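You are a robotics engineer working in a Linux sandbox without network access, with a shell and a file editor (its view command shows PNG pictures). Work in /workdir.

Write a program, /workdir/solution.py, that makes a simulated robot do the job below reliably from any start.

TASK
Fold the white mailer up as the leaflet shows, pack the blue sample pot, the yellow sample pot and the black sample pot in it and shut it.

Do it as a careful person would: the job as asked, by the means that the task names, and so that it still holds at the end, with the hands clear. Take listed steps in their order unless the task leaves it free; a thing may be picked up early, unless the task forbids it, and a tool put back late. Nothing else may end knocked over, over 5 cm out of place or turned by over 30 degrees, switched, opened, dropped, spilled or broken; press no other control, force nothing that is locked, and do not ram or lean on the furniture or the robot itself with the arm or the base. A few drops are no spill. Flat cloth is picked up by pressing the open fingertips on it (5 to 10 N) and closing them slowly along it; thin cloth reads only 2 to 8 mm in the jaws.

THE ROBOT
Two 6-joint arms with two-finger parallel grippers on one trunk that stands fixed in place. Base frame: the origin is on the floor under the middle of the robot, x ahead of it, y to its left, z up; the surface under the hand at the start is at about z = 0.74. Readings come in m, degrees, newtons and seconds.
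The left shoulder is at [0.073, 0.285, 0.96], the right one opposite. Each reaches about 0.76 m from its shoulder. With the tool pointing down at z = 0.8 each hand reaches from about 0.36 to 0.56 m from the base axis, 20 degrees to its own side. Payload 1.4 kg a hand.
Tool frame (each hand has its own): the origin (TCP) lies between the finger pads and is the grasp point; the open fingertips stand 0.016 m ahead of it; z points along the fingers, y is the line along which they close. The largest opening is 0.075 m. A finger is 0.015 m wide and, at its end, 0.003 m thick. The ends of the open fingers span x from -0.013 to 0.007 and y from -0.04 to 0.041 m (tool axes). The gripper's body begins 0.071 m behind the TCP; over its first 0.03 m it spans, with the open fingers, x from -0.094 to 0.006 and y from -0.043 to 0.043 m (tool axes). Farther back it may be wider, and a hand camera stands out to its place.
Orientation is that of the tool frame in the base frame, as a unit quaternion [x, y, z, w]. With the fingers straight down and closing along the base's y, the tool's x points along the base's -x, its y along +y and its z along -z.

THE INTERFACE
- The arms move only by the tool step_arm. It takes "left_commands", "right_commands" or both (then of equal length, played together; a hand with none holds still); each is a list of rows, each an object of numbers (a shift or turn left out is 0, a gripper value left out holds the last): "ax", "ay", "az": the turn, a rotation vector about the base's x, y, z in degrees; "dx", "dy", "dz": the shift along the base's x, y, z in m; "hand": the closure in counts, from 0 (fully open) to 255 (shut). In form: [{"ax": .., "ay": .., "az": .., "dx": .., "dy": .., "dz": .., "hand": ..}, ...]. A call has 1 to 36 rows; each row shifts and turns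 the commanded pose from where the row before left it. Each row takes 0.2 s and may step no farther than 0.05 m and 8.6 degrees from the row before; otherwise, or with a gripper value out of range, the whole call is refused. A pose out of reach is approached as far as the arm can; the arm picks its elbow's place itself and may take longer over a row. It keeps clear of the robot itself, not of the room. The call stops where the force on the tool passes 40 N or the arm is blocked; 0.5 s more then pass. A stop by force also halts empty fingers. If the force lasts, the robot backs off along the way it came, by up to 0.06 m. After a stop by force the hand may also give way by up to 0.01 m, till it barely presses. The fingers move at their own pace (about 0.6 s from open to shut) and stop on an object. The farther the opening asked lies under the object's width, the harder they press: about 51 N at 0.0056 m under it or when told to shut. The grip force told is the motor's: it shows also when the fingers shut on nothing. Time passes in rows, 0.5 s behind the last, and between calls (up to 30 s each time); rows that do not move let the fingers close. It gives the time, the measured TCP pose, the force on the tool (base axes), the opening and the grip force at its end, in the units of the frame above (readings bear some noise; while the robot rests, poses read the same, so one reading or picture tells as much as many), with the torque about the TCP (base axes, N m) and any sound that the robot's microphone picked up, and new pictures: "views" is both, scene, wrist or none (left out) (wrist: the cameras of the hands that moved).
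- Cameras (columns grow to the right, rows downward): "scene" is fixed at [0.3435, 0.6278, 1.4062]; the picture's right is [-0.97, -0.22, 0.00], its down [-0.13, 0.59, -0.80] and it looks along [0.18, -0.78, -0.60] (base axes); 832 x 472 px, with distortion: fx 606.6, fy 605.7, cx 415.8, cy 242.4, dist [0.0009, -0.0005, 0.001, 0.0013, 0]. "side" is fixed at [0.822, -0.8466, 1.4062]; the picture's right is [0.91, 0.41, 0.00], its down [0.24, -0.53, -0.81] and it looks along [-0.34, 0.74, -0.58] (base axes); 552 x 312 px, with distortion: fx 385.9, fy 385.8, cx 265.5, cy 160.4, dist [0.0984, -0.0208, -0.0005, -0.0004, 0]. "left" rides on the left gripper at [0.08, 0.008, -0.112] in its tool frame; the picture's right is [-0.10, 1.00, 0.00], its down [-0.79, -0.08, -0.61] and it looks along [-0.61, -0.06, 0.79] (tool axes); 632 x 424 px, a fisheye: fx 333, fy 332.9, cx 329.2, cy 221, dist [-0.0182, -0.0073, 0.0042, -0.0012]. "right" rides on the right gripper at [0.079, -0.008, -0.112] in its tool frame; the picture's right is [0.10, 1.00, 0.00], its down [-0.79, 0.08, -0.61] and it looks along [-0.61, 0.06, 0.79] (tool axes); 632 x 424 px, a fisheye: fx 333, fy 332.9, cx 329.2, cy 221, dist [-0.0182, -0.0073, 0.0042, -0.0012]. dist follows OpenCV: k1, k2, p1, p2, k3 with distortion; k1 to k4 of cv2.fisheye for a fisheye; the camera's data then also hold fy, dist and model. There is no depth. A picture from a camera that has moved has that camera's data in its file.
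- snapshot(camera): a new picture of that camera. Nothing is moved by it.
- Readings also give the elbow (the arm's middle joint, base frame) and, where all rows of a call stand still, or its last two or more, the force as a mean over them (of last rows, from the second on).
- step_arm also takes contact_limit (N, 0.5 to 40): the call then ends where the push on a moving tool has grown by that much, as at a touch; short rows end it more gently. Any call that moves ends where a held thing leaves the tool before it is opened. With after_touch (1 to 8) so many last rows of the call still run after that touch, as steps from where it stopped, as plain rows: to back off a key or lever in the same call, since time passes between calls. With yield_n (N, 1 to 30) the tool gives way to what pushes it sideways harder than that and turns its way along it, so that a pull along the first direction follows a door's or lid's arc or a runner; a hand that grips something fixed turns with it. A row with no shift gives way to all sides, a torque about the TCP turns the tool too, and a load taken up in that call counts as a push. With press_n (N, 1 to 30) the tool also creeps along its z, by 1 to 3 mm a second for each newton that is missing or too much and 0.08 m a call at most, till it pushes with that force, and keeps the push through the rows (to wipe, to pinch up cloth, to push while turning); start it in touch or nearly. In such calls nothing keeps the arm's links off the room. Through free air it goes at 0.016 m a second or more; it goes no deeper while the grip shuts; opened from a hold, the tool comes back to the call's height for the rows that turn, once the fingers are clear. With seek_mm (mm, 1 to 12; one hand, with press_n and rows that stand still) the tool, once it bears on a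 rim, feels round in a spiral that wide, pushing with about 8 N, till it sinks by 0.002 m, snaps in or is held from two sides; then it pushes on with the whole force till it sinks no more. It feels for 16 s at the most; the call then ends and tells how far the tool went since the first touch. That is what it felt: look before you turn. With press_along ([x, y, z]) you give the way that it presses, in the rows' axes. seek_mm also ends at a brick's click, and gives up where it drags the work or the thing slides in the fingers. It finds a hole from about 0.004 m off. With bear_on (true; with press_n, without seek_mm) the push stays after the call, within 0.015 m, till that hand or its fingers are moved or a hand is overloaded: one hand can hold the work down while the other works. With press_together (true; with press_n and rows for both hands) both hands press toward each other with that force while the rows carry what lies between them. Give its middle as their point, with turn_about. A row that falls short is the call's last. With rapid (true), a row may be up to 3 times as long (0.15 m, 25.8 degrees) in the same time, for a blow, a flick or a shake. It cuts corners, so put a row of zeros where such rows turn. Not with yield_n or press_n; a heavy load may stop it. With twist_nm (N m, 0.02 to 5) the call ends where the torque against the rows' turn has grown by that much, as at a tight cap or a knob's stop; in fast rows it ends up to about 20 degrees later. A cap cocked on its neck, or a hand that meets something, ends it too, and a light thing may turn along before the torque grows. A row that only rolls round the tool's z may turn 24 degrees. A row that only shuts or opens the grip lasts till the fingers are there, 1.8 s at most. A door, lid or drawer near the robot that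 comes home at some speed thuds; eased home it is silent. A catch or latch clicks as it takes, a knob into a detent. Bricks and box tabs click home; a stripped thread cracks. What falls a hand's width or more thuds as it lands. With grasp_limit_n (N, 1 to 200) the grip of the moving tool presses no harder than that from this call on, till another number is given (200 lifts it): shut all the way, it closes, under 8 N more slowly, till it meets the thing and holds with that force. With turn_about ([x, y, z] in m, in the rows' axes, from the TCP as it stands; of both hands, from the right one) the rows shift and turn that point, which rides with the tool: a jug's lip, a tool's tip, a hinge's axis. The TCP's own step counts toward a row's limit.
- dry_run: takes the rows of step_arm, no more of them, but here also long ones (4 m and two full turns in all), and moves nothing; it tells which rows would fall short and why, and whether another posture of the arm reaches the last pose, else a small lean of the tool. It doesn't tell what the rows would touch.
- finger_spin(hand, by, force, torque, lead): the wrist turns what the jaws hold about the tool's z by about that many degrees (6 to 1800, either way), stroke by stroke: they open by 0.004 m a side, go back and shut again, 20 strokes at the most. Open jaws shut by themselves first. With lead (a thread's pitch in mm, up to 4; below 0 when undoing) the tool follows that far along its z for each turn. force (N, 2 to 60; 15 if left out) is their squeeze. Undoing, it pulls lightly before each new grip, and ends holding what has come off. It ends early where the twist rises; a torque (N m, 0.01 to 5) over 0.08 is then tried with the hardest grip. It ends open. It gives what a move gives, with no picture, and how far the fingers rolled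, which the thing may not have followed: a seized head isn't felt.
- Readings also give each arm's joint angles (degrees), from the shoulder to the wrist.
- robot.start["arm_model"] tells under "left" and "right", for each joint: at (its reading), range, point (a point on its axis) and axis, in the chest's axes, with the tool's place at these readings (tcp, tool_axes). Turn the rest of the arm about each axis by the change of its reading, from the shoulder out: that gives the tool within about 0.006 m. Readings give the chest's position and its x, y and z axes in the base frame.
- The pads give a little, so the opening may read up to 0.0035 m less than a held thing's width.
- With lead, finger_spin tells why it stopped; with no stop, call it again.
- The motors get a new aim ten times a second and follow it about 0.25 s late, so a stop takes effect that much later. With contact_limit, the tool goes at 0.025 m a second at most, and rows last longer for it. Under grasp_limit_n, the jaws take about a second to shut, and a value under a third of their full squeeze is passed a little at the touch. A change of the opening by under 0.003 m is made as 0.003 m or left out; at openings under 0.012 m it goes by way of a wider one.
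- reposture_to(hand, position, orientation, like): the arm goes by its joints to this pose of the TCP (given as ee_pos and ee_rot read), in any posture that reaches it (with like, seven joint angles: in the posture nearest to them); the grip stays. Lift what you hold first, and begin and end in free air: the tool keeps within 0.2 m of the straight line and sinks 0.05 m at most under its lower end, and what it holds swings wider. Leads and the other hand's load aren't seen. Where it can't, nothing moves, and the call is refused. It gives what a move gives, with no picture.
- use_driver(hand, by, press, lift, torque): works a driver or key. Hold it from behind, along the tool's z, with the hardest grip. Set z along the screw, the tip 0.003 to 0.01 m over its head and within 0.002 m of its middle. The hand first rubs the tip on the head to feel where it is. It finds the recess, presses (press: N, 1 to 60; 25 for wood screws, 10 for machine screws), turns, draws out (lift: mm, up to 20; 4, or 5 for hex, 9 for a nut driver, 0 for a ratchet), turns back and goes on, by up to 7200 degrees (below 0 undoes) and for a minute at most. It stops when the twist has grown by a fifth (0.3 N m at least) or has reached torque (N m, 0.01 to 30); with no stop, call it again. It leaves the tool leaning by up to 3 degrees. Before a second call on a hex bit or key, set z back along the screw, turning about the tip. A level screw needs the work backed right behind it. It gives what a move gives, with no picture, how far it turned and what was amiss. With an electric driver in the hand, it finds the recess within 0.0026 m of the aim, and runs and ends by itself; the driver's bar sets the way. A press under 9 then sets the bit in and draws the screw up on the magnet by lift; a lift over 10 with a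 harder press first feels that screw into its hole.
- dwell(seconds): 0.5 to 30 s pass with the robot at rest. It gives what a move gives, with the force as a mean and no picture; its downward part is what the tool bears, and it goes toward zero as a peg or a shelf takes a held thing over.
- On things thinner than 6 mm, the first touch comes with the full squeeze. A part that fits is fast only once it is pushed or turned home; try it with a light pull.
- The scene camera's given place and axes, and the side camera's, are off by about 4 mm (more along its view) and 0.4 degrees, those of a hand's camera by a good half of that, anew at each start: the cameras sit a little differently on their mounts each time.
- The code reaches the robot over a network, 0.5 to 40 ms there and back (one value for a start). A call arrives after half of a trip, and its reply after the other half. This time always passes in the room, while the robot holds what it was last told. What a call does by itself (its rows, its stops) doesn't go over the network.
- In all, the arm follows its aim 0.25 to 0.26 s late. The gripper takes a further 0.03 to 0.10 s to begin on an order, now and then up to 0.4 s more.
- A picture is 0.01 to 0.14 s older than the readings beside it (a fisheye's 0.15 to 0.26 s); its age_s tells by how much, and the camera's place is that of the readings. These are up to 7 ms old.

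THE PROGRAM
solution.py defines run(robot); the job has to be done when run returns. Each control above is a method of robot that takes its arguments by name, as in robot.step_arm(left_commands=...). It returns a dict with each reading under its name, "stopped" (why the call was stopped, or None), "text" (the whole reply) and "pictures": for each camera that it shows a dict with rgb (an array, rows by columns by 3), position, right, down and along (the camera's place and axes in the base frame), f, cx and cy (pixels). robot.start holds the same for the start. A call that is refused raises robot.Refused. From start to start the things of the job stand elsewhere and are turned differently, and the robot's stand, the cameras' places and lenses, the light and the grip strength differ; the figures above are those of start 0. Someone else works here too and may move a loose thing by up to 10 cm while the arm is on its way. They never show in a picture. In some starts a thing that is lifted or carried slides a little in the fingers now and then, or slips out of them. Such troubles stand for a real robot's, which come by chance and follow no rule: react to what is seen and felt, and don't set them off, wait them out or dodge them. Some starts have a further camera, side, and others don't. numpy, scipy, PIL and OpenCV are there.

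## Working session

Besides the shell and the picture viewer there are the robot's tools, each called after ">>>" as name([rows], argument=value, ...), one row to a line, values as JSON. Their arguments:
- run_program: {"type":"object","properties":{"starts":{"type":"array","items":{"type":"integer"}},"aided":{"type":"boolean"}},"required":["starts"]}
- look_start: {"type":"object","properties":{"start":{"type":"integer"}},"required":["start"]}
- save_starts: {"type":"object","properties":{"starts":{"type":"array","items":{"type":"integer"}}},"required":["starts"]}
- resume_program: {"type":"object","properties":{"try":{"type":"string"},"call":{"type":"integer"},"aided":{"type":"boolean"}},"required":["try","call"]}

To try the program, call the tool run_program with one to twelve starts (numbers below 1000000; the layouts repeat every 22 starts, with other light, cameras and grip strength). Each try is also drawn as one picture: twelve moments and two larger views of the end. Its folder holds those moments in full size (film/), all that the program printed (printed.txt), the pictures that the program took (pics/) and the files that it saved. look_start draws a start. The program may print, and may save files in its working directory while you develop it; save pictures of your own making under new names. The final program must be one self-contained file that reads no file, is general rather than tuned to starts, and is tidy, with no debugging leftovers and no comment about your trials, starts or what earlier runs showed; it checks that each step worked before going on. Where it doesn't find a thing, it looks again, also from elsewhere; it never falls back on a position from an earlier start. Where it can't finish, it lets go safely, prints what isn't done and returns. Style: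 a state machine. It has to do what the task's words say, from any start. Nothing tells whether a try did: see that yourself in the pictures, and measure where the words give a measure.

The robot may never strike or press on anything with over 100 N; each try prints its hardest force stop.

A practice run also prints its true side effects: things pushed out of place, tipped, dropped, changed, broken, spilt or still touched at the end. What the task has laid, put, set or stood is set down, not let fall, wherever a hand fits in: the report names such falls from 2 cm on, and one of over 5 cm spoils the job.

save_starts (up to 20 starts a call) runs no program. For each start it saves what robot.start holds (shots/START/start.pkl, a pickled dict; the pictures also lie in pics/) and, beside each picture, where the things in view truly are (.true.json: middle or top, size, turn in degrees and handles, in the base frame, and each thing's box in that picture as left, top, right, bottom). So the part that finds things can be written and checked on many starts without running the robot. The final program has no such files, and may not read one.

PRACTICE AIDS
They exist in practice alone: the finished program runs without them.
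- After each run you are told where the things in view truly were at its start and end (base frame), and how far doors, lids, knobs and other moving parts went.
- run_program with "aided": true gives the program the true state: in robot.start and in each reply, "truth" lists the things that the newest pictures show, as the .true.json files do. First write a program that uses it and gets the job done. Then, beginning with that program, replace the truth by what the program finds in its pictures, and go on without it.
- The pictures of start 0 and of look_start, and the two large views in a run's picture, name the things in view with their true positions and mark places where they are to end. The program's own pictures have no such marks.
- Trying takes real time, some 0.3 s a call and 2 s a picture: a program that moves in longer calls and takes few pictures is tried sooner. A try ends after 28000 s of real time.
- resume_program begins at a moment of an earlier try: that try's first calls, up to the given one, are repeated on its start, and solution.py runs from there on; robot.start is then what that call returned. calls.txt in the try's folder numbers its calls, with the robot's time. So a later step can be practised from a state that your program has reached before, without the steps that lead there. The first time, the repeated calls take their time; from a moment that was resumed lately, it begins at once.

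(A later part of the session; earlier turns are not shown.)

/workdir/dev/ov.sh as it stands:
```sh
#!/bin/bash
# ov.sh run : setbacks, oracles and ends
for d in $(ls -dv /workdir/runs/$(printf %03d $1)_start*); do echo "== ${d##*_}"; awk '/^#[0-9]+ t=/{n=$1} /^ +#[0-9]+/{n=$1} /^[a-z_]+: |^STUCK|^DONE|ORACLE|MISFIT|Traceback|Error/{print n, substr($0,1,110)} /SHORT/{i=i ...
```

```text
truly, parts that move: white mailer left front ear turns from 90 (shut) to 0 (open) degrees: -0 at the start, -26.3 to 150.7 on the way, 89.5 at the end; white mailer left outer wall turns from 90 (shut) to 0 (open) degrees: 0 at the start, -0.3 to 90.4 on the way, 89.6 at the end; white mailer front wall turns from 90 (shut) to 0 (open) degrees: 0 at the start, 0 to 147.4 on the way, 89.2 at the end; white mailer left wall top turns from 90 (shut) to 0 (open) degrees: 0 at the start, -0.1 to 98 on the way, 81 at the end; white mailer left inner wall turns from 90 (shut) to 0 (open) degrees: 0 at the start, 0 to 110.2 on the way, 98.2 at the end; white mailer left back ear turns from 90 (shut) to 0 (open) degrees: 0 at the start, 0 to 153.6 on the way, 89.6 at the end; white mailer right front ear turns from 90 (shut) to 0 (open) degrees: -0 at the start, -26.3 to 147.2 on the way, 89.5 at the end; white mailer back wall turns from 90 (shut) to 0 (open) degrees: -0 at the start, -0.5 to 91.2 on the way, 91.2 at the end
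DONE #498 t=889 real=1247 end

start 90: the program ran to its end; ended at 950 s after 543 calls; force stops 1, the hardest at 40 N; side effects: none; picture: runs/105_start90/film.png
truly, at the start (base frame, m): white mailer middle [0.322, 0.065, 0.741], turned -87.0 degrees; blue sample pot middle [0.557, 0.288, 0.752], turned 170.0 degrees; white mailer inside top [0.326, 0.065, 0.743], turned -87.0 degrees; yellow sample pot middle [0.468, -0.166, 0.752], turned -47.0 degrees; black sample pot middle [0.586, -0.104, 0.752], turned 18.0 degrees; white mailer right wall top middle [0.331, -0.095, 0.741], turned to 0.0 degrees (shut 90.0, open 0.0); white mailer right inner wall middle [0.333, -0.129, 0.741], turned to 0.0 degrees (shut 90.0, open 0.0); white mailer right outer wall middle [0.329, -0.06, 0.741], turned to 0.0 degrees (shut 90.0, open 0.0); white mailer right front ear middle [0.237, -0.058, 0.741], turned to -0.0 degrees (shut 90.0, open 0.0); white mailer right back ear middle [0.42, -0.047, 0.741], turned to 0.0 degrees (shut 90.0, open 0.0); white mailer left outer wall middle [0.315, 0.189, 0.741], turned to 0.0 degrees (shut 90.0, open 0.0); white mailer left wall top middle [0.313, 0.224, 0.741], turned to 0.0 degrees (shut 90.0, open 0.0); white mailer left front ear middle [0.224, 0.177, 0.741], turned to -0.0 degrees (shut 90.0, open 0.0); white mailer left inner wall middle [0.311, 0.258, 0.741], turned to 0.0 degrees (shut 90.0, open 0.0); white mailer left back ear middle [0.407, 0.187, 0.741], turned to 0.0 degrees (shut 90.0, open 0.0); white mailer front wall middle [0.23, 0.059, 0.741], turned to 0.0 degrees (shut 90.0, open 0.0)
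truly, at the end (base frame, m): white mailer middle [0.446, 0.039, 0.741], turned -81.0 degrees; blue sample pot middle [0.46, 0.069, 0.755], turned 180.0 degrees; white mailer inside top [0.45, 0.04, 0.743], turned -81.0 degrees; black sample pot middle [0.419, 0.034, 0.755], turned 7.0 degrees; white mailer left wall top middle [0.433, 0.128, 0.805], turned to 80.2 degrees (shut 90.0, open 0.0); white mailer left front ear middle [0.399, 0.123, 0.772], turned to 89.5 degrees (shut 90.0, open 0.0); white mailer left outer wall middle [0.432, 0.132, 0.773], turned to 89.6 degrees (shut 90.0, open 0.0); white mailer left inner wall middle [0.433, 0.125, 0.775], turned to 99.0 degrees (shut 90.0, open 0.0); white mailer left lid wing middle [0.435, 0.115, 0.779], turned to 103.2 degrees (shut 90.0, open 0.0); white mailer left back ear middle [0.466, 0.133, 0.771], turned to 89.6 degrees (shut 90.0, open 0.0); white mailer lid middle [0.446, 0.039, 0.802], turned to 91.1 degrees (shut 90.0, open 0.0); white mailer front wall middle [0.385, 0.03, 0.773], turned to 89.2 degrees (shut 90.0, open 0.0); white mailer tuck flap middle [0.388, 0.03, 0.772], turned to 88.5 degrees (shut 90.0, open 0.0); white mailer right front ear middle [0.425, -0.055, 0.772], turned to 89.5 degrees (shut 90.0, open 0.0); white mailer right wall top middle [0.459, -0.05, 0.805], turned to 81.1 degrees (shut 90.0, open 0.0); white mailer right outer wall middle [0.46, -0.053, 0.773], turned to 89.6 degrees (shut 90.0, open 0.0)
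truly, parts that move: white mailer right wall top turns from 90 (shut) to 0 (open) degrees: 0 at the start, 0 to 97 on the way, 81.1 at the end; white mailer right inner wall turns from 90 (shut) to 0 (open) degrees: 0 at the start, 0 to 105.7 on the way, 98.1 at the end; white mailer right outer wall turns from 90 (shut) to 0 (open) degrees: 0 at the start, 0 to 90.4 on the way, 89.6 at the end; white mailer right front ear turns from 90 (shut) to 0 (open) degrees: -0 at the start, -28.8 to 147.5 on the way, 89.5 at the end; white mailer right back ear turns from 90 (shut) to 0 (open) degrees: 0 at the start, 0 to 153.8 on the way, 89.6 at the end; white mailer left outer wall turns from 90 (shut) to 0 (open) degrees: 0 at the start, -0.2 to 90.4 on the way, 89.6 at the end; white mailer left wall top turns from 90 (shut) to 0 (open) degrees: 0 at the start, 0 to 98.1 on the way, 80.2 at the end; white mailer left front ear turns from 90 (shut) to 0 (open) degrees: -0 at the start, -28.8 to 146.3 on the way, 89.5 at the end
DONE #543 t=950 real=1421 end

start 91: the program ran to its end; ended at 913 s after 501 calls; force stops 1, the hardest at 40 N; side effects: none; picture: runs/105_start91/film.png
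truly, at the start (base frame, m): white mailer middle [0.448, -0.006, 0.741], turned -110.0 degrees; blue sample pot middle [0.449, 0.297, 0.752], turned 18.0 degrees; white mailer inside top [0.452, -0.007, 0.743], turned -110.0 degrees; yellow sample pot middle [0.303, -0.274, 0.752], turned -103.0 degrees; black sample pot middle [0.512, -0.209, 0.752], turned 41.0 degrees; white mailer right inner wall middle [0.381, -0.188, 0.741], turned to 0.0 degrees (shut 90.0, open 0.0); white mailer right wall top middle [0.393, -0.156, 0.741], turned to 0.0 degrees (shut 90.0, open 0.0); white mailer right outer wall middle [0.405, -0.123, 0.741], turned to 0.0 degrees (shut 90.0, open 0.0); white mailer right back ear middle [0.494, -0.148, 0.741], turned to 0.0 degrees (shut 90.0, open 0.0); white mailer right front ear middle [0.322, -0.085, 0.741], turned to -0.0 degrees (shut 90.0, open 0.0); white mailer front wall middle [0.361, 0.026, 0.741], turned to 0.0 degrees (shut 90.0, open 0.0); white mailer right lid wing middle [0.586, -0.169, 0.741], turned to 0.0 degrees (shut 90.0, open 0.0); white mailer back wall middle [0.536, -0.038, 0.741], turned to -0.0 degrees (shut 90.0, open 0.0); white mailer left front ear middle [0.403, 0.136, 0.741], turned to -0.0 degrees (shut 90.0, open 0.0); white mailer lid middle [0.621, -0.069, 0.741], turned to -0.0 degrees (shut 90.0, open 0.0); white mailer left outer wall middle [0.491, 0.111, 0.741], turned to 0.0 degrees (shut 90.0, open 0.0)
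truly, at the end (base frame, m): white mailer middle [0.443, 0.033, 0.741], turned -84.0 degrees; blue sample pot middle [0.462, 0.064, 0.755], turned 23.0 degrees; white mailer inside top [0.447, 0.034, 0.743], turned -84.0 degrees; yellow sample pot middle [0.461, 0.005, 0.755], turned -107.0 degrees; black sample pot middle [0.417, 0.028, 0.755], turned 33.0 degrees; white mailer left wall top middle [0.434, 0.123, 0.805], turned to 80.8 degrees (shut 90.0, open 0.0); white mailer left front ear middle [0.4, 0.12, 0.772], turned to 89.5 degrees (shut 90.0, open 0.0); white mailer left outer wall middle [0.434, 0.126, 0.773], turned to 89.6 degrees (shut 90.0, open 0.0); white mailer left inner wall middle [0.434, 0.119, 0.775], turned to 98.5 degrees (shut 90.0, open 0.0); white mailer left lid wing middle [0.436, 0.11, 0.779], turned to 103.3 degrees (shut 90.0, open 0.0); white mailer left back ear middle [0.467, 0.126, 0.771], turned to 89.6 degrees (shut 90.0, open 0.0); white mailer front wall middle [0.381, 0.027, 0.773], turned to 89.2 degrees (shut 90.0, open 0.0); white mailer lid middle [0.443, 0.033, 0.802], turned to 91.0 degrees (shut 90.0, open 0.0); white mailer tuck flap middle [0.384, 0.027, 0.772], turned to 88.6 degrees (shut 90.0, open 0.0); white mailer right front ear middle [0.418, -0.06, 0.772], turned to 89.5 degrees (shut 90.0, open 0.0); white mailer right wall top middle [0.452, -0.056, 0.805], turned to 80.0 degrees (shut 90.0, open 0.0)
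truly, parts that move: white mailer right inner wall turns from 90 (shut) to 0 (open) degrees: 0 at the start, 0 to 109.5 on the way, 99.3 at the end; white mailer right wall top turns from 90 (shut) to 0 (open) degrees: 0 at the start, 0 to 95.9 on the way, 80 at the end; white mailer right outer wall turns from 90 (shut) to 0 (open) degrees: 0 at the start, -0.3 to 90.4 on the way, 89.6 at the end; white mailer right back ear turns from 90 (shut) to 0 (open) degrees: 0 at the start, 0 to 153.5 on the way, 89.6 at the end; white mailer right front ear turns from 90 (shut) to 0 (open) degrees: -0 at the start, -20.7 to 150.5 on the way, 89.5 at the end; white mailer front wall turns from 90 (shut) to 0 (open) degrees: 0 at the start, 0 to 145.4 on the way, 89.2 at the end; white mailer right lid wing turns from 90 (shut) to 0 (open) degrees: 0 at the start, -0.6 to 172 on the way, 103.3 at the end; white mailer back wall turns from 90 (shut) to 0 (open) degrees: -0 at the start, -0.2 to 91.2 on the way, 91.2 at the end
DONE #501 t=913 real=1340 end

start 92: the program ran to its end; ended at 886 s after 487 calls; force stops 1, the hardest at 40 N; side effects: none; picture: runs/105_start92/film.png
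truly, at the start (base frame, m): white mailer middle [0.427, -0.021, 0.741], turned -105.0 degrees; blue sample pot middle [0.575, 0.373, 0.752], turned 164.0 degrees; white mailer inside top [0.431, -0.022, 0.743], turned -105.0 degrees; yellow sample pot middle [0.455, -0.353, 0.752], turned 140.0 degrees; black sample pot middle [0.515, -0.263, 0.752], turned 137.0 degrees; white mailer right wall top middle [0.386, -0.176, 0.741], turned to 0.0 degrees (shut 90.0, open 0.0); white mailer right inner wall middle [0.377, -0.209, 0.741], turned to 0.0 degrees (shut 90.0, open 0.0); white mailer right outer wall middle [0.395, -0.142, 0.741], turned to 0.0 degrees (shut 90.0, open 0.0); white mailer left front ear middle [0.369, 0.116, 0.741], turned to -0.0 degrees (shut 90.0, open 0.0); white mailer right front ear middle [0.308, -0.111, 0.741], turned to -0.0 degrees (shut 90.0, open 0.0); white mailer front wall middle [0.338, 0.003, 0.741], turned to 0.0 degrees (shut 90.0, open 0.0); white mailer right back ear middle [0.486, -0.158, 0.741], turned to 0.0 degrees (shut 90.0, open 0.0); white mailer left outer wall middle [0.459, 0.1, 0.741], turned to 0.0 degrees (shut 90.0, open 0.0); white mailer left wall top middle [0.468, 0.133, 0.741], turned to 0.0 degrees (shut 90.0, open 0.0); white mailer left inner wall middle [0.477, 0.166, 0.741], turned to 0.0 degrees (shut 90.0, open 0.0); white mailer back wall middle [0.517, -0.045, 0.741], turned to -0.0 degrees (shut 90.0, open 0.0)
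truly, at the end (base frame, m): white mailer middle [0.441, 0.049, 0.741], turned -80.0 degrees; blue sample pot middle [0.449, 0.082, 0.755], turned 168.0 degrees; white mailer inside top [0.445, 0.05, 0.743], turned -80.0 degrees; yellow sample pot middle [0.464, 0.024, 0.755], turned 155.0 degrees; black sample pot middle [0.417, 0.045, 0.755], turned 145.0 degrees; white mailer left wall top middle [0.426, 0.138, 0.805], turned to 81.2 degrees (shut 90.0, open 0.0); white mailer left front ear middle [0.392, 0.132, 0.772], turned to 89.5 degrees (shut 90.0, open 0.0); white mailer left outer wall middle [0.426, 0.141, 0.773], turned to 89.6 degrees (shut 90.0, open 0.0); white mailer left inner wall middle [0.427, 0.134, 0.775], turned to 98.1 degrees (shut 90.0, open 0.0); white mailer left lid wing middle [0.429, 0.125, 0.779], turned to 103.2 degrees (shut 90.0, open 0.0); white mailer left back ear middle [0.459, 0.144, 0.771], turned to 89.6 degrees (shut 90.0, open 0.0); white mailer lid middle [0.442, 0.049, 0.802], turned to 91.1 degrees (shut 90.0, open 0.0); white mailer front wall middle [0.38, 0.039, 0.773], turned to 89.2 degrees (shut 90.0, open 0.0); white mailer tuck flap middle [0.383, 0.039, 0.772], turned to 88.5 degrees (shut 90.0, open 0.0); white mailer right front ear middle [0.423, -0.046, 0.772], turned to 89.5 degrees (shut 90.0, open 0.0); white mailer right wall top middle [0.457, -0.04, 0.805], turned to 81.1 degrees (shut 90.0, open 0.0)
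truly, parts that move: white mailer right wall top turns from 90 (shut) to 0 (open) degrees: 0 at the start, 0 to 98.1 on the way, 81.1 at the end; white mailer right inner wall turns from 90 (shut) to 0 (open) degrees: 0 at the start, 0 to 111 on the way, 98.1 at the end; white mailer right outer wall turns from 90 (shut) to 0 (open) degrees: 0 at the start, -0.2 to 90.4 on the way, 89.6 at the end; white mailer left front ear turns from 90 (shut) to 0 (open) degrees: -0 at the start, -19.4 to 149.8 on the way, 89.5 at the end; white mailer right front ear turns from 90 (shut) to 0 (open) degrees: -0 at the start, -19.4 to 149.2 on the way, 89.5 at the end; white mailer front wall turns from 90 (shut) to 0 (open) degrees: 0 at the start, 0 to 145 on the way, 89.2 at the end; white mailer right back ear turns from 90 (shut) to 0 (open) degrees: 0 at the start, 0 to 153.6 on the way, 89.6 at the end; white mailer left outer wall turns from 90 (shut) to 0 (open) degrees: 0 at the start, 0 to 90.4 on the way, 89.6 at the end
DONE #487 t=886 real=1231 end

start 93: the program ran to its end; ended at 941 s after 547 calls; force stops 0; side effects: none; picture: runs/105_start93/film.png
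truly, at the start (base frame, m): white mailer middle [0.441, 0.146, 0.741], turned 99.0 degrees; blue sample pot middle [0.616, 0.36, 0.752], turned 133.0 degrees; white mailer inside top [0.437, 0.145, 0.743], turned 99.0 degrees; yellow sample pot middle [0.573, -0.091, 0.752], turned -118.0 degrees; black sample pot middle [0.513, -0.16, 0.752], turned 1.0 degrees; white mailer left lid wing middle [0.275, 0.012, 0.741], turned to 0.0 degrees (shut 90.0, open 0.0); white mailer right lid wing middle [0.242, 0.221, 0.741], turned to 0.0 degrees (shut 90.0, open 0.0); white mailer lid middle [0.259, 0.117, 0.741], turned to -0.0 degrees (shut 90.0, open 0.0); white mailer back wall middle [0.349, 0.131, 0.741], turned to -0.0 degrees (shut 90.0, open 0.0); white mailer right back ear middle [0.332, 0.247, 0.741], turned to 0.0 degrees (shut 90.0, open 0.0); white mailer left back ear middle [0.369, 0.015, 0.741], turned to 0.0 degrees (shut 90.0, open 0.0); white mailer tuck flap middle [0.172, 0.103, 0.741], turned to -0.0 degrees (shut 90.0, open 0.0); white mailer right outer wall middle [0.422, 0.269, 0.741], turned to 0.0 degrees (shut 90.0, open 0.0); white mailer right wall top middle [0.416, 0.304, 0.741], turned to 0.0 degrees (shut 90.0, open 0.0); white mailer left inner wall middle [0.472, -0.046, 0.741], turned to 0.0 degrees (shut 90.0, open 0.0); white mailer left wall top middle [0.466, -0.012, 0.741], turned to 0.0 degrees (shut 90.0, open 0.0)
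truly, at the end (base frame, m): white mailer middle [0.458, 0.039, 0.741], turned -80.0 degrees; blue sample pot middle [0.478, 0.073, 0.755], turned 137.0 degrees; white mailer inside top [0.462, 0.04, 0.743], turned -80.0 degrees; yellow sample pot middle [0.477, 0.016, 0.755], turned -141.0 degrees; black sample pot middle [0.433, 0.034, 0.755], turned -6.0 degrees; white mailer left wall top middle [0.443, 0.128, 0.805], turned to 80.5 degrees (shut 90.0, open 0.0); white mailer left front ear middle [0.409, 0.122, 0.772], turned to 89.5 degrees (shut 90.0, open 0.0); white mailer left outer wall middle [0.442, 0.131, 0.773], turned to 89.6 degrees (shut 90.0, open 0.0); white mailer left inner wall middle [0.444, 0.124, 0.775], turned to 98.8 degrees (shut 90.0, open 0.0); white mailer left lid wing middle [0.445, 0.115, 0.779], turned to 103.2 degrees (shut 90.0, open 0.0); white mailer left back ear middle [0.476, 0.133, 0.771], turned to 89.6 degrees (shut 90.0, open 0.0); white mailer lid middle [0.458, 0.039, 0.802], turned to 91.1 degrees (shut 90.0, open 0.0); white mailer front wall middle [0.397, 0.029, 0.773], turned to 89.2 degrees (shut 90.0, open 0.0); white mailer tuck flap middle [0.4, 0.029, 0.772], turned to 88.5 degrees (shut 90.0, open 0.0); white mailer right front ear middle [0.439, -0.056, 0.772], turned to 89.5 degrees (shut 90.0, open 0.0); white mailer right wall top middle [0.473, -0.05, 0.805], turned to 80.3 degrees (shut 90.0, open 0.0)
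truly, parts that move: white mailer left lid wing turns from 90 (shut) to 0 (open) degrees: 0 at the start, 0 to 172 on the way, 103.2 at the end; white mailer right lid wing turns from 90 (shut) to 0 (open) degrees: 0 at the start, 0 to 172 on the way, 103.3 at the end; white mailer lid turns from 90 (shut) to 0 (open) degrees: -0 at the start, -2.5 to 91.1 on the way, 91.1 at the end; white mailer back wall turns from 90 (shut) to 0 (open) degrees: -0 at the start, -0.4 to 91.2 on the way, 91.2 at the end; white mailer right back ear turns from 90 (shut) to 0 (open) degrees: 0 at the start, 0 to 153 on the way, 89.6 at the end; white mailer left back ear turns from 90 (shut) to 0 (open) degrees: 0 at the start, 0 to 153.4 on the way, 89.6 at the end; white mailer tuck flap turns from 90 (shut) to 0 (open) degrees: -0 at the start, -0 to 114.4 on the way, 88.5 at the end; white mailer right outer wall turns from 90 (shut) to 0 (open) degrees: 0 at the start, -0.1 to 90.4 on the way, 89.6 at the end
DONE #547 t=941 real=1350 end

start 94: the program ran to its end; ended at 888 s after 489 calls; force stops 0; side effects: none; picture: runs/105_start94/film.png
truly, at the start (base frame, m): white mailer middle [0.449, -0.068, 0.741], turned -14.0 degrees; blue sample pot middle [0.325, 0.289, 0.752], turned 78.0 degrees; white mailer inside top [0.45, -0.064, 0.743], turned -14.0 degrees; yellow sample pot middle [0.414, -0.277, 0.752], turned 77.0 degrees; black sample pot middle [0.347, -0.359, 0.752], turned -148.0 degrees; white mailer left back ear middle [0.358, 0.05, 0.741], turned to 0.0 degrees (shut 90.0, open 0.0); white mailer left lid wing middle [0.392, 0.138, 0.741], turned to 0.0 degrees (shut 90.0, open 0.0); white mailer left wall top middle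 [0.294, -0.029, 0.741], turned to 0.0 degrees (shut 90.0, open 0.0); white mailer left outer wall middle [0.328, -0.037, 0.741], turned to 0.0 degrees (shut 90.0, open 0.0); white mailer left inner wall middle [0.261, -0.02, 0.741], turned to 0.0 degrees (shut 90.0, open 0.0); white mailer left front ear middle [0.313, -0.128, 0.741], turned to -0.0 degrees (shut 90.0, open 0.0); white mailer front wall middle [0.427, -0.158, 0.741], turned to 0.0 degrees (shut 90.0, open 0.0); white mailer back wall middle [0.472, 0.023, 0.741], turned to -0.0 degrees (shut 90.0, open 0.0); white mailer lid middle [0.494, 0.111, 0.741], turned to -0.0 degrees (shut 90.0, open 0.0); white mailer tuck flap middle [0.515, 0.196, 0.741], turned to -0.0 degrees (shut 90.0, open 0.0); white mailer right front ear middle [0.541, -0.185, 0.741], turned to -0.0 degrees (shut 90.0, open 0.0)
truly, at the end (base frame, m): white mailer middle [0.442, 0.05, 0.741], turned -79.0 degrees; blue sample pot middle [0.458, 0.083, 0.755], turned 93.0 degrees; white mailer inside top [0.446, 0.051, 0.743], turned -79.0 degrees; yellow sample pot middle [0.471, 0.03, 0.755], turned 71.0 degrees; black sample pot middle [0.419, 0.044, 0.755], turned -119.0 degrees; white mailer left wall top middle [0.424, 0.139, 0.805], turned to 80.4 degrees (shut 90.0, open 0.0); white mailer left front ear middle [0.391, 0.132, 0.772], turned to 89.5 degrees (shut 90.0, open 0.0); white mailer left outer wall middle [0.424, 0.142, 0.773], turned to 89.6 degrees (shut 90.0, open 0.0); white mailer left inner wall middle [0.425, 0.135, 0.775], turned to 98.8 degrees (shut 90.0, open 0.0); white mailer left lid wing middle [0.427, 0.126, 0.779], turned to 103.2 degrees (shut 90.0, open 0.0); white mailer left back ear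 middle [0.457, 0.145, 0.771], turned to 89.6 degrees (shut 90.0, open 0.0); white mailer lid middle [0.442, 0.05, 0.802], turned to 91.1 degrees (shut 90.0, open 0.0); white mailer front wall middle [0.381, 0.038, 0.773], turned to 89.2 degrees (shut 90.0, open 0.0); white mailer tuck flap middle [0.384, 0.039, 0.772], turned to 88.5 degrees (shut 90.0, open 0.0); white mailer right wall top middle [0.459, -0.038, 0.805], turned to 81.2 degrees (shut 90.0, open 0.0); white mailer right outer wall middle [0.46, -0.041, 0.773], turned to 89.6 degrees (shut 90.0, open 0.0)
truly, parts that move: white mailer left back ear turns from 90 (shut) to 0 (open) degrees: 0 at the start, 0 to 154.2 on the way, 89.6 at the end; white mailer left lid wing turns from 90 (shut) to 0 (open) degrees: 0 at the start, 0 to 172 on the way, 103.2 at the end; white mailer left wall top turns from 90 (shut) to 0 (open) degrees: 0 at the start, 0 to 98.1 on the way, 80.4 at the end; white mailer left outer wall turns from 90 (shut) to 0 (open) degrees: 0 at the start, 0 to 90.4 on the way, 89.6 at the end; white mailer left inner wall turns from 90 (shut) to 0 (open) degrees: 0 at the start, 0 to 109.6 on the way, 98.8 at the end; white mailer left front ear turns from 90 (shut) to 0 (open) degrees: -0 at the start, -29.2 to 149.4 on the way, 89.5 at the end; white mailer front wall turns from 90 (shut) to 0 (open) degrees: 0 at the start, 0 to 148.8 on the way, 89.2 at the end; white mailer back wall turns from 90 (shut) to 0 (open) degrees: -0 at the start, -0.4 to 91.2 on the way, 91.1 at the end
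DONE #489 t=888 real=1282 end

start 95: the program ran to its end; ended at 931 s after 518 calls; force stops 1, the hardest at 40 N; side effects: none; picture: runs/105_start95/film.png
truly, at the start (base frame, m): white mailer middle [0.431, 0.142, 0.741], turned -103.0 degrees; blue sample pot middle [0.529, 0.452, 0.752], turned 55.0 degrees; white mailer inside top [0.435, 0.141, 0.743], turned -103.0 degrees; yellow sample pot middle [0.501, -0.094, 0.752], turned 172.0 degrees; black sample pot middle [0.678, -0.238, 0.752], turned -1.0 degrees; white mailer left front ear middle [0.369, 0.277, 0.741], turned to -0.0 degrees (shut 90.0, open 0.0); white mailer front wall middle [0.341, 0.163, 0.741], turned to 0.0 degrees (shut 90.0, open 0.0); white mailer left outer wall middle [0.46, 0.263, 0.741], turned to 0.0 degrees (shut 90.0, open 0.0); white mailer left wall top middle [0.468, 0.297, 0.741], turned to 0.0 degrees (shut 90.0, open 0.0); white mailer left inner wall middle [0.476, 0.331, 0.741], turned to 0.0 degrees (shut 90.0, open 0.0); white mailer right front ear middle [0.315, 0.049, 0.741], turned to -0.0 degrees (shut 90.0, open 0.0); white mailer left back ear middle [0.547, 0.235, 0.741], turned to 0.0 degrees (shut 90.0, open 0.0); white mailer right outer wall middle [0.402, 0.02, 0.741], turned to 0.0 degrees (shut 90.0, open 0.0); white mailer back wall middle [0.522, 0.12, 0.741], turned to -0.0 degrees (shut 90.0, open 0.0); white mailer right wall top middle [0.394, -0.014, 0.741], turned to 0.0 degrees (shut 90.0, open 0.0); white mailer right inner wall middle [0.386, -0.047, 0.741], turned to 0.0 degrees (shut 90.0, open 0.0)
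truly, at the end (base frame, m): white mailer middle [0.45, 0.069, 0.741], turned -80.0 degrees; blue sample pot middle [0.464, 0.104, 0.755], turned 52.0 degrees; white mailer inside top [0.454, 0.07, 0.743], turned -80.0 degrees; yellow sample pot middle [0.468, 0.044, 0.755], turned 155.0 degrees; black sample pot middle [0.422, 0.064, 0.755], turned 2.0 degrees; white mailer left wall top middle [0.434, 0.158, 0.805], turned to 80.3 degrees (shut 90.0, open 0.0); white mailer left front ear middle [0.4, 0.152, 0.772], turned to 89.5 degrees (shut 90.0, open 0.0); white mailer left outer wall middle [0.434, 0.162, 0.773], turned to 89.6 degrees (shut 90.0, open 0.0); white mailer left inner wall middle [0.435, 0.155, 0.775], turned to 99.0 degrees (shut 90.0, open 0.0); white mailer left lid wing middle [0.437, 0.145, 0.779], turned to 103.3 degrees (shut 90.0, open 0.0); white mailer left back ear middle [0.467, 0.164, 0.771], turned to 89.6 degrees (shut 90.0, open 0.0); white mailer lid middle [0.45, 0.07, 0.802], turned to 91.1 degrees (shut 90.0, open 0.0); white mailer front wall middle [0.389, 0.059, 0.773], turned to 89.2 degrees (shut 90.0, open 0.0); white mailer tuck flap middle [0.392, 0.059, 0.772], turned to 88.5 degrees (shut 90.0, open 0.0); white mailer right front ear middle [0.432, -0.025, 0.772], turned to 89.5 degrees (shut 90.0, open 0.0); white mailer right wall top middle [0.465, -0.019, 0.805], turned to 80.5 degrees (shut 90.0, open 0.0)
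truly, parts that move: white mailer left front ear turns from 90 (shut) to 0 (open) degrees: -0 at the start, -27.9 to 151.4 on the way, 89.5 at the end; white mailer front wall turns from 90 (shut) to 0 (open) degrees: 0 at the start, 0 to 148.5 on the way, 89.2 at the end; white mailer left outer wall turns from 90 (shut) to 0 (open) degrees: 0 at the start, 0 to 90.4 on the way, 89.6 at the end; white mailer left wall top turns from 90 (shut) to 0 (open) degrees: 0 at the start, -0.1 to 98.1 on the way, 80.3 at the end; white mailer left inner wall turns from 90 (shut) to 0 (open) degrees: 0 at the start, -0.1 to 110.1 on the way, 99 at the end; white mailer right front ear turns from 90 (shut) to 0 (open) degrees: -0 at the start, -27.9 to 147.3 on the way, 89.5 at the end; white mailer left back ear turns from 90 (shut) to 0 (open) degrees: 0 at the start, 0 to 154.3 on the way, 89.6 at the end; white mailer right outer wall turns from 90 (shut) to 0 (open) degrees: 0 at the start, -0.1 to 90.4 on the way, 89.6 at the end
DONE #518 t=931 real=1367 end

start 96: the program ran to its end; ended at 964 s after 537 calls; force stops 1, the hardest at 40 N; side effects: none; picture: runs/105_start96/film.png
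truly, at the start (base frame, m): white mailer middle [0.543, 0.158, 0.741], turned 87.0 degrees; blue sample pot middle [0.393, 0.35, 0.752], turned 178.0 degrees; white mailer inside top [0.539, 0.158, 0.743], turned 87.0 degrees; yellow sample pot middle [0.659, -0.275, 0.752], turned 171.0 degrees; black sample pot middle [0.451, -0.215, 0.752], turned -127.0 degrees; white mailer lid middle [0.358, 0.167, 0.741], turned to -0.0 degrees (shut 90.0, open 0.0); white mailer right lid wing middle [0.362, 0.272, 0.741], turned to 0.0 degrees (shut 90.0, open 0.0); white mailer tuck flap middle [0.271, 0.171, 0.741], turned to -0.0 degrees (shut 90.0, open 0.0); white mailer back wall middle [0.45, 0.162, 0.741], turned to -0.0 degrees (shut 90.0, open 0.0); white mailer right back ear middle [0.456, 0.28, 0.741], turned to 0.0 degrees (shut 90.0, open 0.0); white mailer left lid wing middle [0.353, 0.061, 0.741], turned to 0.0 degrees (shut 90.0, open 0.0); white mailer left back ear middle [0.446, 0.045, 0.741], turned to 0.0 degrees (shut 90.0, open 0.0); white mailer right outer wall middle [0.548, 0.283, 0.741], turned to 0.0 degrees (shut 90.0, open 0.0); white mailer right wall top middle [0.55, 0.318, 0.741], turned to 0.0 degrees (shut 90.0, open 0.0); white mailer right inner wall middle [0.551, 0.352, 0.741], turned to 0.0 degrees (shut 90.0, open 0.0); white mailer left outer wall middle [0.537, 0.033, 0.741], turned to 0.0 degrees (shut 90.0, open 0.0)
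truly, at the end (base frame, m): white mailer middle [0.452, 0.042, 0.741], turned -81.0 degrees; blue sample pot middle [0.467, 0.073, 0.755], turned -180.0 degrees; white mailer inside top [0.456, 0.042, 0.743], turned -81.0 degrees; yellow sample pot middle [0.473, 0.015, 0.755], turned 177.0 degrees; black sample pot middle [0.427, 0.035, 0.755], turned -129.0 degrees; white mailer left wall top middle [0.438, 0.131, 0.805], turned to 81.7 degrees (shut 90.0, open 0.0); white mailer left front ear middle [0.404, 0.125, 0.772], turned to 89.5 degrees (shut 90.0, open 0.0); white mailer left outer wall middle [0.437, 0.134, 0.773], turned to 89.6 degrees (shut 90.0, open 0.0); white mailer left inner wall middle [0.438, 0.127, 0.774], turned to 97.6 degrees (shut 90.0, open 0.0); white mailer left lid wing middle [0.44, 0.118, 0.779], turned to 103.2 degrees (shut 90.0, open 0.0); white mailer left back ear middle [0.471, 0.136, 0.771], turned to 89.6 degrees (shut 90.0, open 0.0); white mailer lid middle [0.452, 0.042, 0.802], turned to 91.1 degrees (shut 90.0, open 0.0); white mailer right front ear middle [0.432, -0.053, 0.772], turned to 89.5 degrees (shut 90.0, open 0.0); white mailer front wall middle [0.391, 0.032, 0.773], turned to 89.2 degrees (shut 90.0, open 0.0); white mailer tuck flap middle [0.394, 0.033, 0.772], turned to 88.5 degrees (shut 90.0, open 0.0); white mailer right wall top middle [0.466, -0.047, 0.805], turned to 80.9 degrees (shut 90.0, open 0.0)
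truly, parts that move: white mailer lid turns from 90 (shut) to 0 (open) degrees: -0 at the start, -2.3 to 91.1 on the way, 91.1 at the end; white mailer right lid wing turns from 90 (shut) to 0 (open) degrees: 0 at the start, -1.8 to 172 on the way, 103.3 at the end; white mailer tuck flap turns from 90 (shut) to 0 (open) degrees: -0 at the start, -0 to 115.2 on the way, 88.5 at the end; white mailer back wall turns from 90 (shut) to 0 (open) degrees: -0 at the start, -0.2 to 91.2 on the way, 91.1 at the end; white mailer right back ear turns from 90 (shut) to 0 (open) degrees: 0 at the start, 0 to 153.2 on the way, 89.6 at the end; white mailer left lid wing turns from 90 (shut) to 0 (open) degrees: 0 at the start, 0 to 172 on the way, 103.2 at the end; white mailer left back ear turns from 90 (shut) to 0 (open) degrees: 0 at the start, 0 to 153.5 on the way, 89.6 at the end; white mailer right outer wall turns from 90 (shut) to 0 (open) degrees: 0 at the start, 0 to 90.4 on the way, 89.6 at the end
DONE #537 t=964 real=1387 end

start 97: the program ran to its end; ended at 1090 s after 504 calls; force stops 0; side effects: none; picture: runs/105_start97/film.png
truly, at the start (base frame, m): white mailer middle [0.367, -0.077, 0.741], turned -57.0 degrees; blue sample pot middle [0.37, 0.309, 0.752], turned -81.0 degrees; white mailer inside top [0.37, -0.074, 0.743], turned -57.0 degrees; yellow sample pot middle [0.583, -0.261, 0.752], turned -25.0 degrees; black sample pot middle [0.548, -0.378, 0.752], turned 2.0 degrees; white mailer left outer wall middle [0.298, 0.028, 0.741], turned to 0.0 degrees (shut 90.0, open 0.0); white mailer left wall top middle [0.279, 0.057, 0.741], turned to 0.0 degrees (shut 90.0, open 0.0); white mailer left inner wall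 middle [0.26, 0.086, 0.741], turned to 0.0 degrees (shut 90.0, open 0.0); white mailer left front ear middle [0.226, -0.029, 0.741], turned to -0.0 degrees (shut 90.0, open 0.0); white mailer left back ear middle [0.379, 0.072, 0.741], turned to 0.0 degrees (shut 90.0, open 0.0); white mailer front wall middle [0.29, -0.128, 0.741], turned to 0.0 degrees (shut 90.0, open 0.0); white mailer back wall middle [0.445, -0.025, 0.741], turned to -0.0 degrees (shut 90.0, open 0.0); white mailer left lid wing middle [0.464, 0.113, 0.741], turned to 0.0 degrees (shut 90.0, open 0.0); white mailer lid middle [0.521, 0.025, 0.741], turned to -0.0 degrees (shut 90.0, open 0.0); white mailer right front ear middle [0.355, -0.225, 0.741], turned to -0.0 degrees (shut 90.0, open 0.0); white mailer right outer wall middle [0.436, -0.181, 0.741], turned to 0.0 degrees (shut 90.0, open 0.0)
truly, at the end (base frame, m): white mailer middle [0.387, -0.015, 0.766], turned -88.0 degrees; blue sample pot middle [0.587, 0.382, 0.752], turned -77.0 degrees; white mailer inside top [0.392, -0.015, 0.766], turned -88.0 degrees; yellow sample pot middle [0.578, -0.452, 0.752], turned -45.0 degrees; black sample pot middle [0.548, -0.378, 0.752], turned 2.0 degrees; white mailer left inner wall middle [0.409, 0.152, 0.828], turned to 0.8 degrees (shut 90.0, open 0.0); white mailer right inner wall middle [0.423, -0.172, 0.836], turned to 1.0 degrees (shut 90.0, open 0.0); white mailer right wall top middle [0.41, -0.156, 0.808], turned to 17.1 degrees (shut 90.0, open 0.0); white mailer left wall top middle [0.399, 0.131, 0.803], turned to 16.3 degrees (shut 90.0, open 0.0); white mailer right outer wall middle [0.4, -0.131, 0.786], turned to 43.1 degrees (shut 90.0, open 0.0); white mailer left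 outer wall middle [0.391, 0.104, 0.783], turned to 36.5 degrees (shut 90.0, open 0.0); white mailer right front ear middle [0.369, -0.109, 0.811], turned to 84.4 degrees (shut 90.0, open 0.0); white mailer left front ear middle [0.364, 0.075, 0.811], turned to 88.5 degrees (shut 90.0, open 0.0); white mailer left back ear middle [0.471, 0.079, 0.769], turned to 85.1 degrees (shut 90.0, open 0.0); white mailer right back ear middle [0.476, -0.103, 0.769], turned to 89.0 degrees (shut 90.0, open 0.0); white mailer front wall middle [0.34, -0.017, 0.82], turned to 84.1 degrees (shut 90.0, open 0.0)
truly, parts that move: white mailer left outer wall turns from 90 (shut) to 0 (open) degrees: 0 at the start, 0 to 90.4 on the way, 36.5 at the end; white mailer left wall top turns from 90 (shut) to 0 (open) degrees: 0 at the start, 0 to 40.7 on the way, 16.3 at the end; white mailer left inner wall turns from 90 (shut) to 0 (open) degrees: 0 at the start, 0 to 13.1 on the way, 0.8 at the end; white mailer left front ear turns from 90 (shut) to 0 (open) degrees: -0 at the start, -22.4 to 151 on the way, 88.5 at the end; white mailer left back ear turns from 90 (shut) to 0 (open) degrees: 0 at the start, 0 to 153.5 on the way, 85.1 at the end; white mailer front wall turns from 90 (shut) to 0 (open) degrees: 0 at the start, 0 to 146.1 on the way, 84.1 at the end; white mailer back wall turns from 90 (shut) to 0 (open) degrees: -0 at the start, -0.2 to 63.5 on the way, 24.3 at the end; white mailer left lid wing turns from 90 (shut) to 0 (open) degrees: 0 at the start, 0 to 1.4 on the way, 1.1 at the end
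  #504 anchor right  #504 t=1090 real=1615 end

start 98: the program ran to its end; ended at 911 s after 512 calls; force stops 0; side effects: none; picture: runs/105_start98/film.png
truly, at the start (base frame, m): white mailer middle [0.412, -0.077, 0.741], turned -106.0 degrees; blue sample pot middle [0.348, 0.216, 0.752], turned -41.0 degrees; white mailer inside top [0.416, -0.078, 0.743], turned -106.0 degrees; yellow sample pot middle [0.345, -0.417, 0.752], turned -160.0 degrees; black sample pot middle [0.464, -0.329, 0.752], turned -159.0 degrees; white mailer right inner wall middle [0.357, -0.263, 0.741], turned to 0.0 degrees (shut 90.0, open 0.0); white mailer right wall top middle [0.367, -0.23, 0.741], turned to 0.0 degrees (shut 90.0, open 0.0); white mailer left front ear middle [0.357, 0.062, 0.741], turned to -0.0 degrees (shut 90.0, open 0.0); white mailer front wall middle [0.323, -0.051, 0.741], turned to 0.0 degrees (shut 90.0, open 0.0); white mailer right outer wall middle [0.377, -0.197, 0.741], turned to 0.0 degrees (shut 90.0, open 0.0); white mailer right front ear middle [0.291, -0.164, 0.741], turned to -0.0 degrees (shut 90.0, open 0.0); white mailer left outer wall middle [0.447, 0.043, 0.741], turned to 0.0 degrees (shut 90.0, open 0.0); white mailer right back ear middle [0.467, -0.215, 0.741], turned to 0.0 degrees (shut 90.0, open 0.0); white mailer left wall top middle [0.457, 0.077, 0.741], turned to 0.0 degrees (shut 90.0, open 0.0); white mailer left inner wall middle [0.466, 0.109, 0.741], turned to 0.0 degrees (shut 90.0, open 0.0); white mailer back wall middle [0.501, -0.103, 0.741], turned to -0.0 degrees (shut 90.0, open 0.0)
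truly, at the end (base frame, m): white mailer middle [0.457, 0.038, 0.741], turned -79.0 degrees; blue sample pot middle [0.466, 0.068, 0.755], turned -14.0 degrees; white mailer inside top [0.461, 0.039, 0.743], turned -79.0 degrees; yellow sample pot middle [0.477, 0.015, 0.755], turned -129.0 degrees; black sample pot middle [0.431, 0.032, 0.755], turned -144.0 degrees; white mailer left wall top middle [0.44, 0.126, 0.805], turned to 79.3 degrees (shut 90.0, open 0.0); white mailer left front ear middle [0.406, 0.12, 0.772], turned to 89.6 degrees (shut 90.0, open 0.0); white mailer left outer wall middle [0.439, 0.13, 0.773], turned to 89.7 degrees (shut 90.0, open 0.0); white mailer left inner wall middle [0.44, 0.123, 0.775], turned to 100.0 degrees (shut 90.0, open 0.0); white mailer left lid wing middle [0.443, 0.113, 0.779], turned to 103.2 degrees (shut 90.0, open 0.0); white mailer left back ear middle [0.472, 0.133, 0.771], turned to 89.6 degrees (shut 90.0, open 0.0); white mailer lid middle [0.458, 0.038, 0.802], turned to 91.1 degrees (shut 90.0, open 0.0); white mailer front wall middle [0.397, 0.026, 0.773], turned to 89.3 degrees (shut 90.0, open 0.0); white mailer tuck flap middle [0.4, 0.026, 0.772], turned to 88.5 degrees (shut 90.0, open 0.0); white mailer right front ear middle [0.441, -0.057, 0.772], turned to 89.5 degrees (shut 90.0, open 0.0); white mailer right wall top middle [0.475, -0.051, 0.805], turned to 80.2 degrees (shut 90.0, open 0.0)
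truly, parts that move: white mailer right inner wall turns from 90 (shut) to 0 (open) degrees: 0 at the start, 0 to 106.2 on the way, 99 at the end; white mailer right wall top turns from 90 (shut) to 0 (open) degrees: 0 at the start, 0 to 98.1 on the way, 80.2 at the end; white mailer left front ear turns from 90 (shut) to 0 (open) degrees: -0 at the start, -17.4 to 149.8 on the way, 89.6 at the end; white mailer front wall turns from 90 (shut) to 0 (open) degrees: 0 at the start, -0.1 to 144.2 on the way, 89.3 at the end; white mailer right outer wall turns from 90 (shut) to 0 (open) degrees: 0 at the start, -0.1 to 90.4 on the way, 89.6 at the end; white mailer right front ear turns from 90 (shut) to 0 (open) degrees: -0 at the start, -17.4 to 151 on the way, 89.5 at the end; white mailer left outer wall turns from 90 (shut) to 0 (open) degrees: 0 at the start, 0 to 90.4 on the way, 89.7 at the end; white mailer right back ear turns from 90 (shut) to 0 (open) degrees: 0 at the start, 0 to 152.5 on the way, 89.5 at the end
DONE #512 t=911 real=1305 end
```

```bash
cd /workdir; dev/ov.sh 105 2>&1 | head -80; grep -n '== ' runs/105_start97/log.txt | head -40
```

```text
== start87
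#177   MISFIT rfe 0/-12 
#179  right hand SHORT: row 9 (row 9: joint 4 at its end (1 is at the shoulder); short by 0.009 m and 3.0 degrees)
#230   MISFIT rfe 81/87 
#453   MISFIT lW 84/103 rW 84/103 
#454 DONE
== start88
#145 raise_front_wall: stopped in row 1 (right hand): the force on the tool passed its limit at 40 N (the readings 
#177   MISFIT lfe 1/-12 
#185   MISFIT rfe 1/-12 
    x5
#333   MISFIT low 56/36 
#455   MISFIT lW 84/103 rW 84/103 
    x2
#468 DONE
== start89
#139 turn_blank: stopped in row 10 (right hand): the force on the tool passed its limit at 40 N (the readings are f
#219   MISFIT rfe 1/-11 
    x3
#377   MISFIT low 56/37 
#497   MISFIT rW 72/103 
#498 DONE
== start90
#178 turn_blank: stopped in row 8 (left hand): the force on the tool passed its limit at 40 N (the readings are fro
#250   MISFIT lfe 0/-12 rfe 1/-12 
#258   MISFIT lfe -0/-12 rfe 1/-12 
#261   MISFIT rfe 1/-12 
    x3
#291   MISFIT rfe 0/-12 
#407   MISFIT low 53/37 
#530   MISFIT rW 84/103 pose[ 0.9 -7.9 -0.2]
#542   MISFIT lW 84/103 rW 84/103 pose[ 0.6 -8.6 -0.3]
#543 DONE
== start91
#346 latch_side: stopped in row 13 (left hand): the force on the tool passed its limit at 40 N (the readings are fr
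#358   MISFIT low 48/90 
#500   MISFIT lW 84/103 rW 84/103 
#501 DONE
== start92
#174 raise_front_wall: stopped in row 1 (left hand): the force on the tool passed its limit at 40 N (the readings a
#474   MISFIT lW 84/103 rW 84/103 pose[-1.6 -4.8 -0.1]
#486   MISFIT lW 84/103 rW 84/103 
#487 DONE
== start93
#431 pack_pots: the yellow pot is not in the jaws
#546   MISFIT rW 71/103 
#547 DONE
== start94
#196   MISFIT lfe 0/-13 rfe 0/-13 
#204   MISFIT lfe -1/-13 rfe -0/-13 
#207   MISFIT rfe -0/-13 
#216   MISFIT rfe -1/-13 
#476   MISFIT rW 81/103 pose[-2.6 -7.  -0.5]
#488   MISFIT lW 84/103 rW 71/103 
#489 DONE
== start95
#225   MISFIT lfe 1/-12 rfe 0/-12 
#233   MISFIT lfe 1/-12 
#236   MISFIT lfe 0/-12 
#241 fold_back_ear: stopped in row 2 (left hand): the force on the tool passed its limit at 40 N (the readings are 
#252   MISFIT lfe 0/-12 
    x3
#517   MISFIT lW 84/103 rW 84/103 
#518 DONE
== start96
#113 clear_pots: the yellow pot is not in the jaws
#234   MISFIT lfe 0/-13 
#242   MISFIT lfe -0/-13 
#245   MISFIT lfe -1/-13 
#384 latch_side: stopped in row 12 (right hand): the force on the tool passed its limit at 40 N (the readings are f
#395   MISFIT row 36/90 
#536   MISFIT lW 84/103 rW 84/103 
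#537 DONE
== start97
#308 roll_side: the back wall is not upright
#325 raise_back_wall: the mailer was not found
    x9
#496 STUCK raise_back_wall it kept failing
== start98
#397 pack_pots: the yellow pot is not in the jaws
1:#0 t=0 real=0 == survey right
3:#2 t=2 real=7 == calibrate right
42:#71 t=105 real=116 == clear_pots right
52:#86 t=126 real=147 == clear_pots right
62:#101 t=146 real=176 == clear_pots right
66:#109 t=151 real=189 == turn_blank right
75:#118 t=166 real=209 == turn_blank right
84:#131 t=190 real=250 == turn_blank right
87:#134 t=192 real=254 == raise_front_wall right
116:#167 t=256 real=333 == face_mailer right
124:#175 t=274 real=355 == face_mailer right
125:#175 t=274 real=355 == fold_back_ear right
154:#208 t=342 real=439 == fold_front_ear right
161:#215 t=368 real=489 == fold_front_ear right
164:#218 t=370 real=496 == crease_side_flap right
175:#228 t=389 real=531 == crease_side_flap right
178:#231 t=391 real=537 == shift_mailer right
182:#234 t=398 real=549 == fold_back_ear left
211:#267 t=467 real=629 == fold_front_ear left
218:#274 t=494 real=686 == fold_front_ear left
221:#277 t=497 real=694 == crease_side_flap left
232:#287 t=515 real=723 == crease_side_flap left
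235:#290 t=517 real=730 == shift_mailer left
239:#293 t=524 real=739 == raise_back_wall right
251:#305 t=548 real=767 == roll_side right
263:#316 t=561 real=786 == roll_side right
264:#316 t=561 real=786 == raise_back_wall right
277:#336 t=621 real=880 == raise_back_wall right
290:#356 t=682 real=976 == raise_back_wall right
303:#376 t=742 real=1071 == raise_back_wall right
316:#396 t=800 real=1163 == raise_back_wall right
329:#416 t=858 real=1254 == raise_back_wall right
342:#436 t=914 real=1334 == raise_back_wall right
355:#456 t=970 real=1426 == raise_back_wall right
368:#476 t=1027 real=1519 == raise_back_wall right
```

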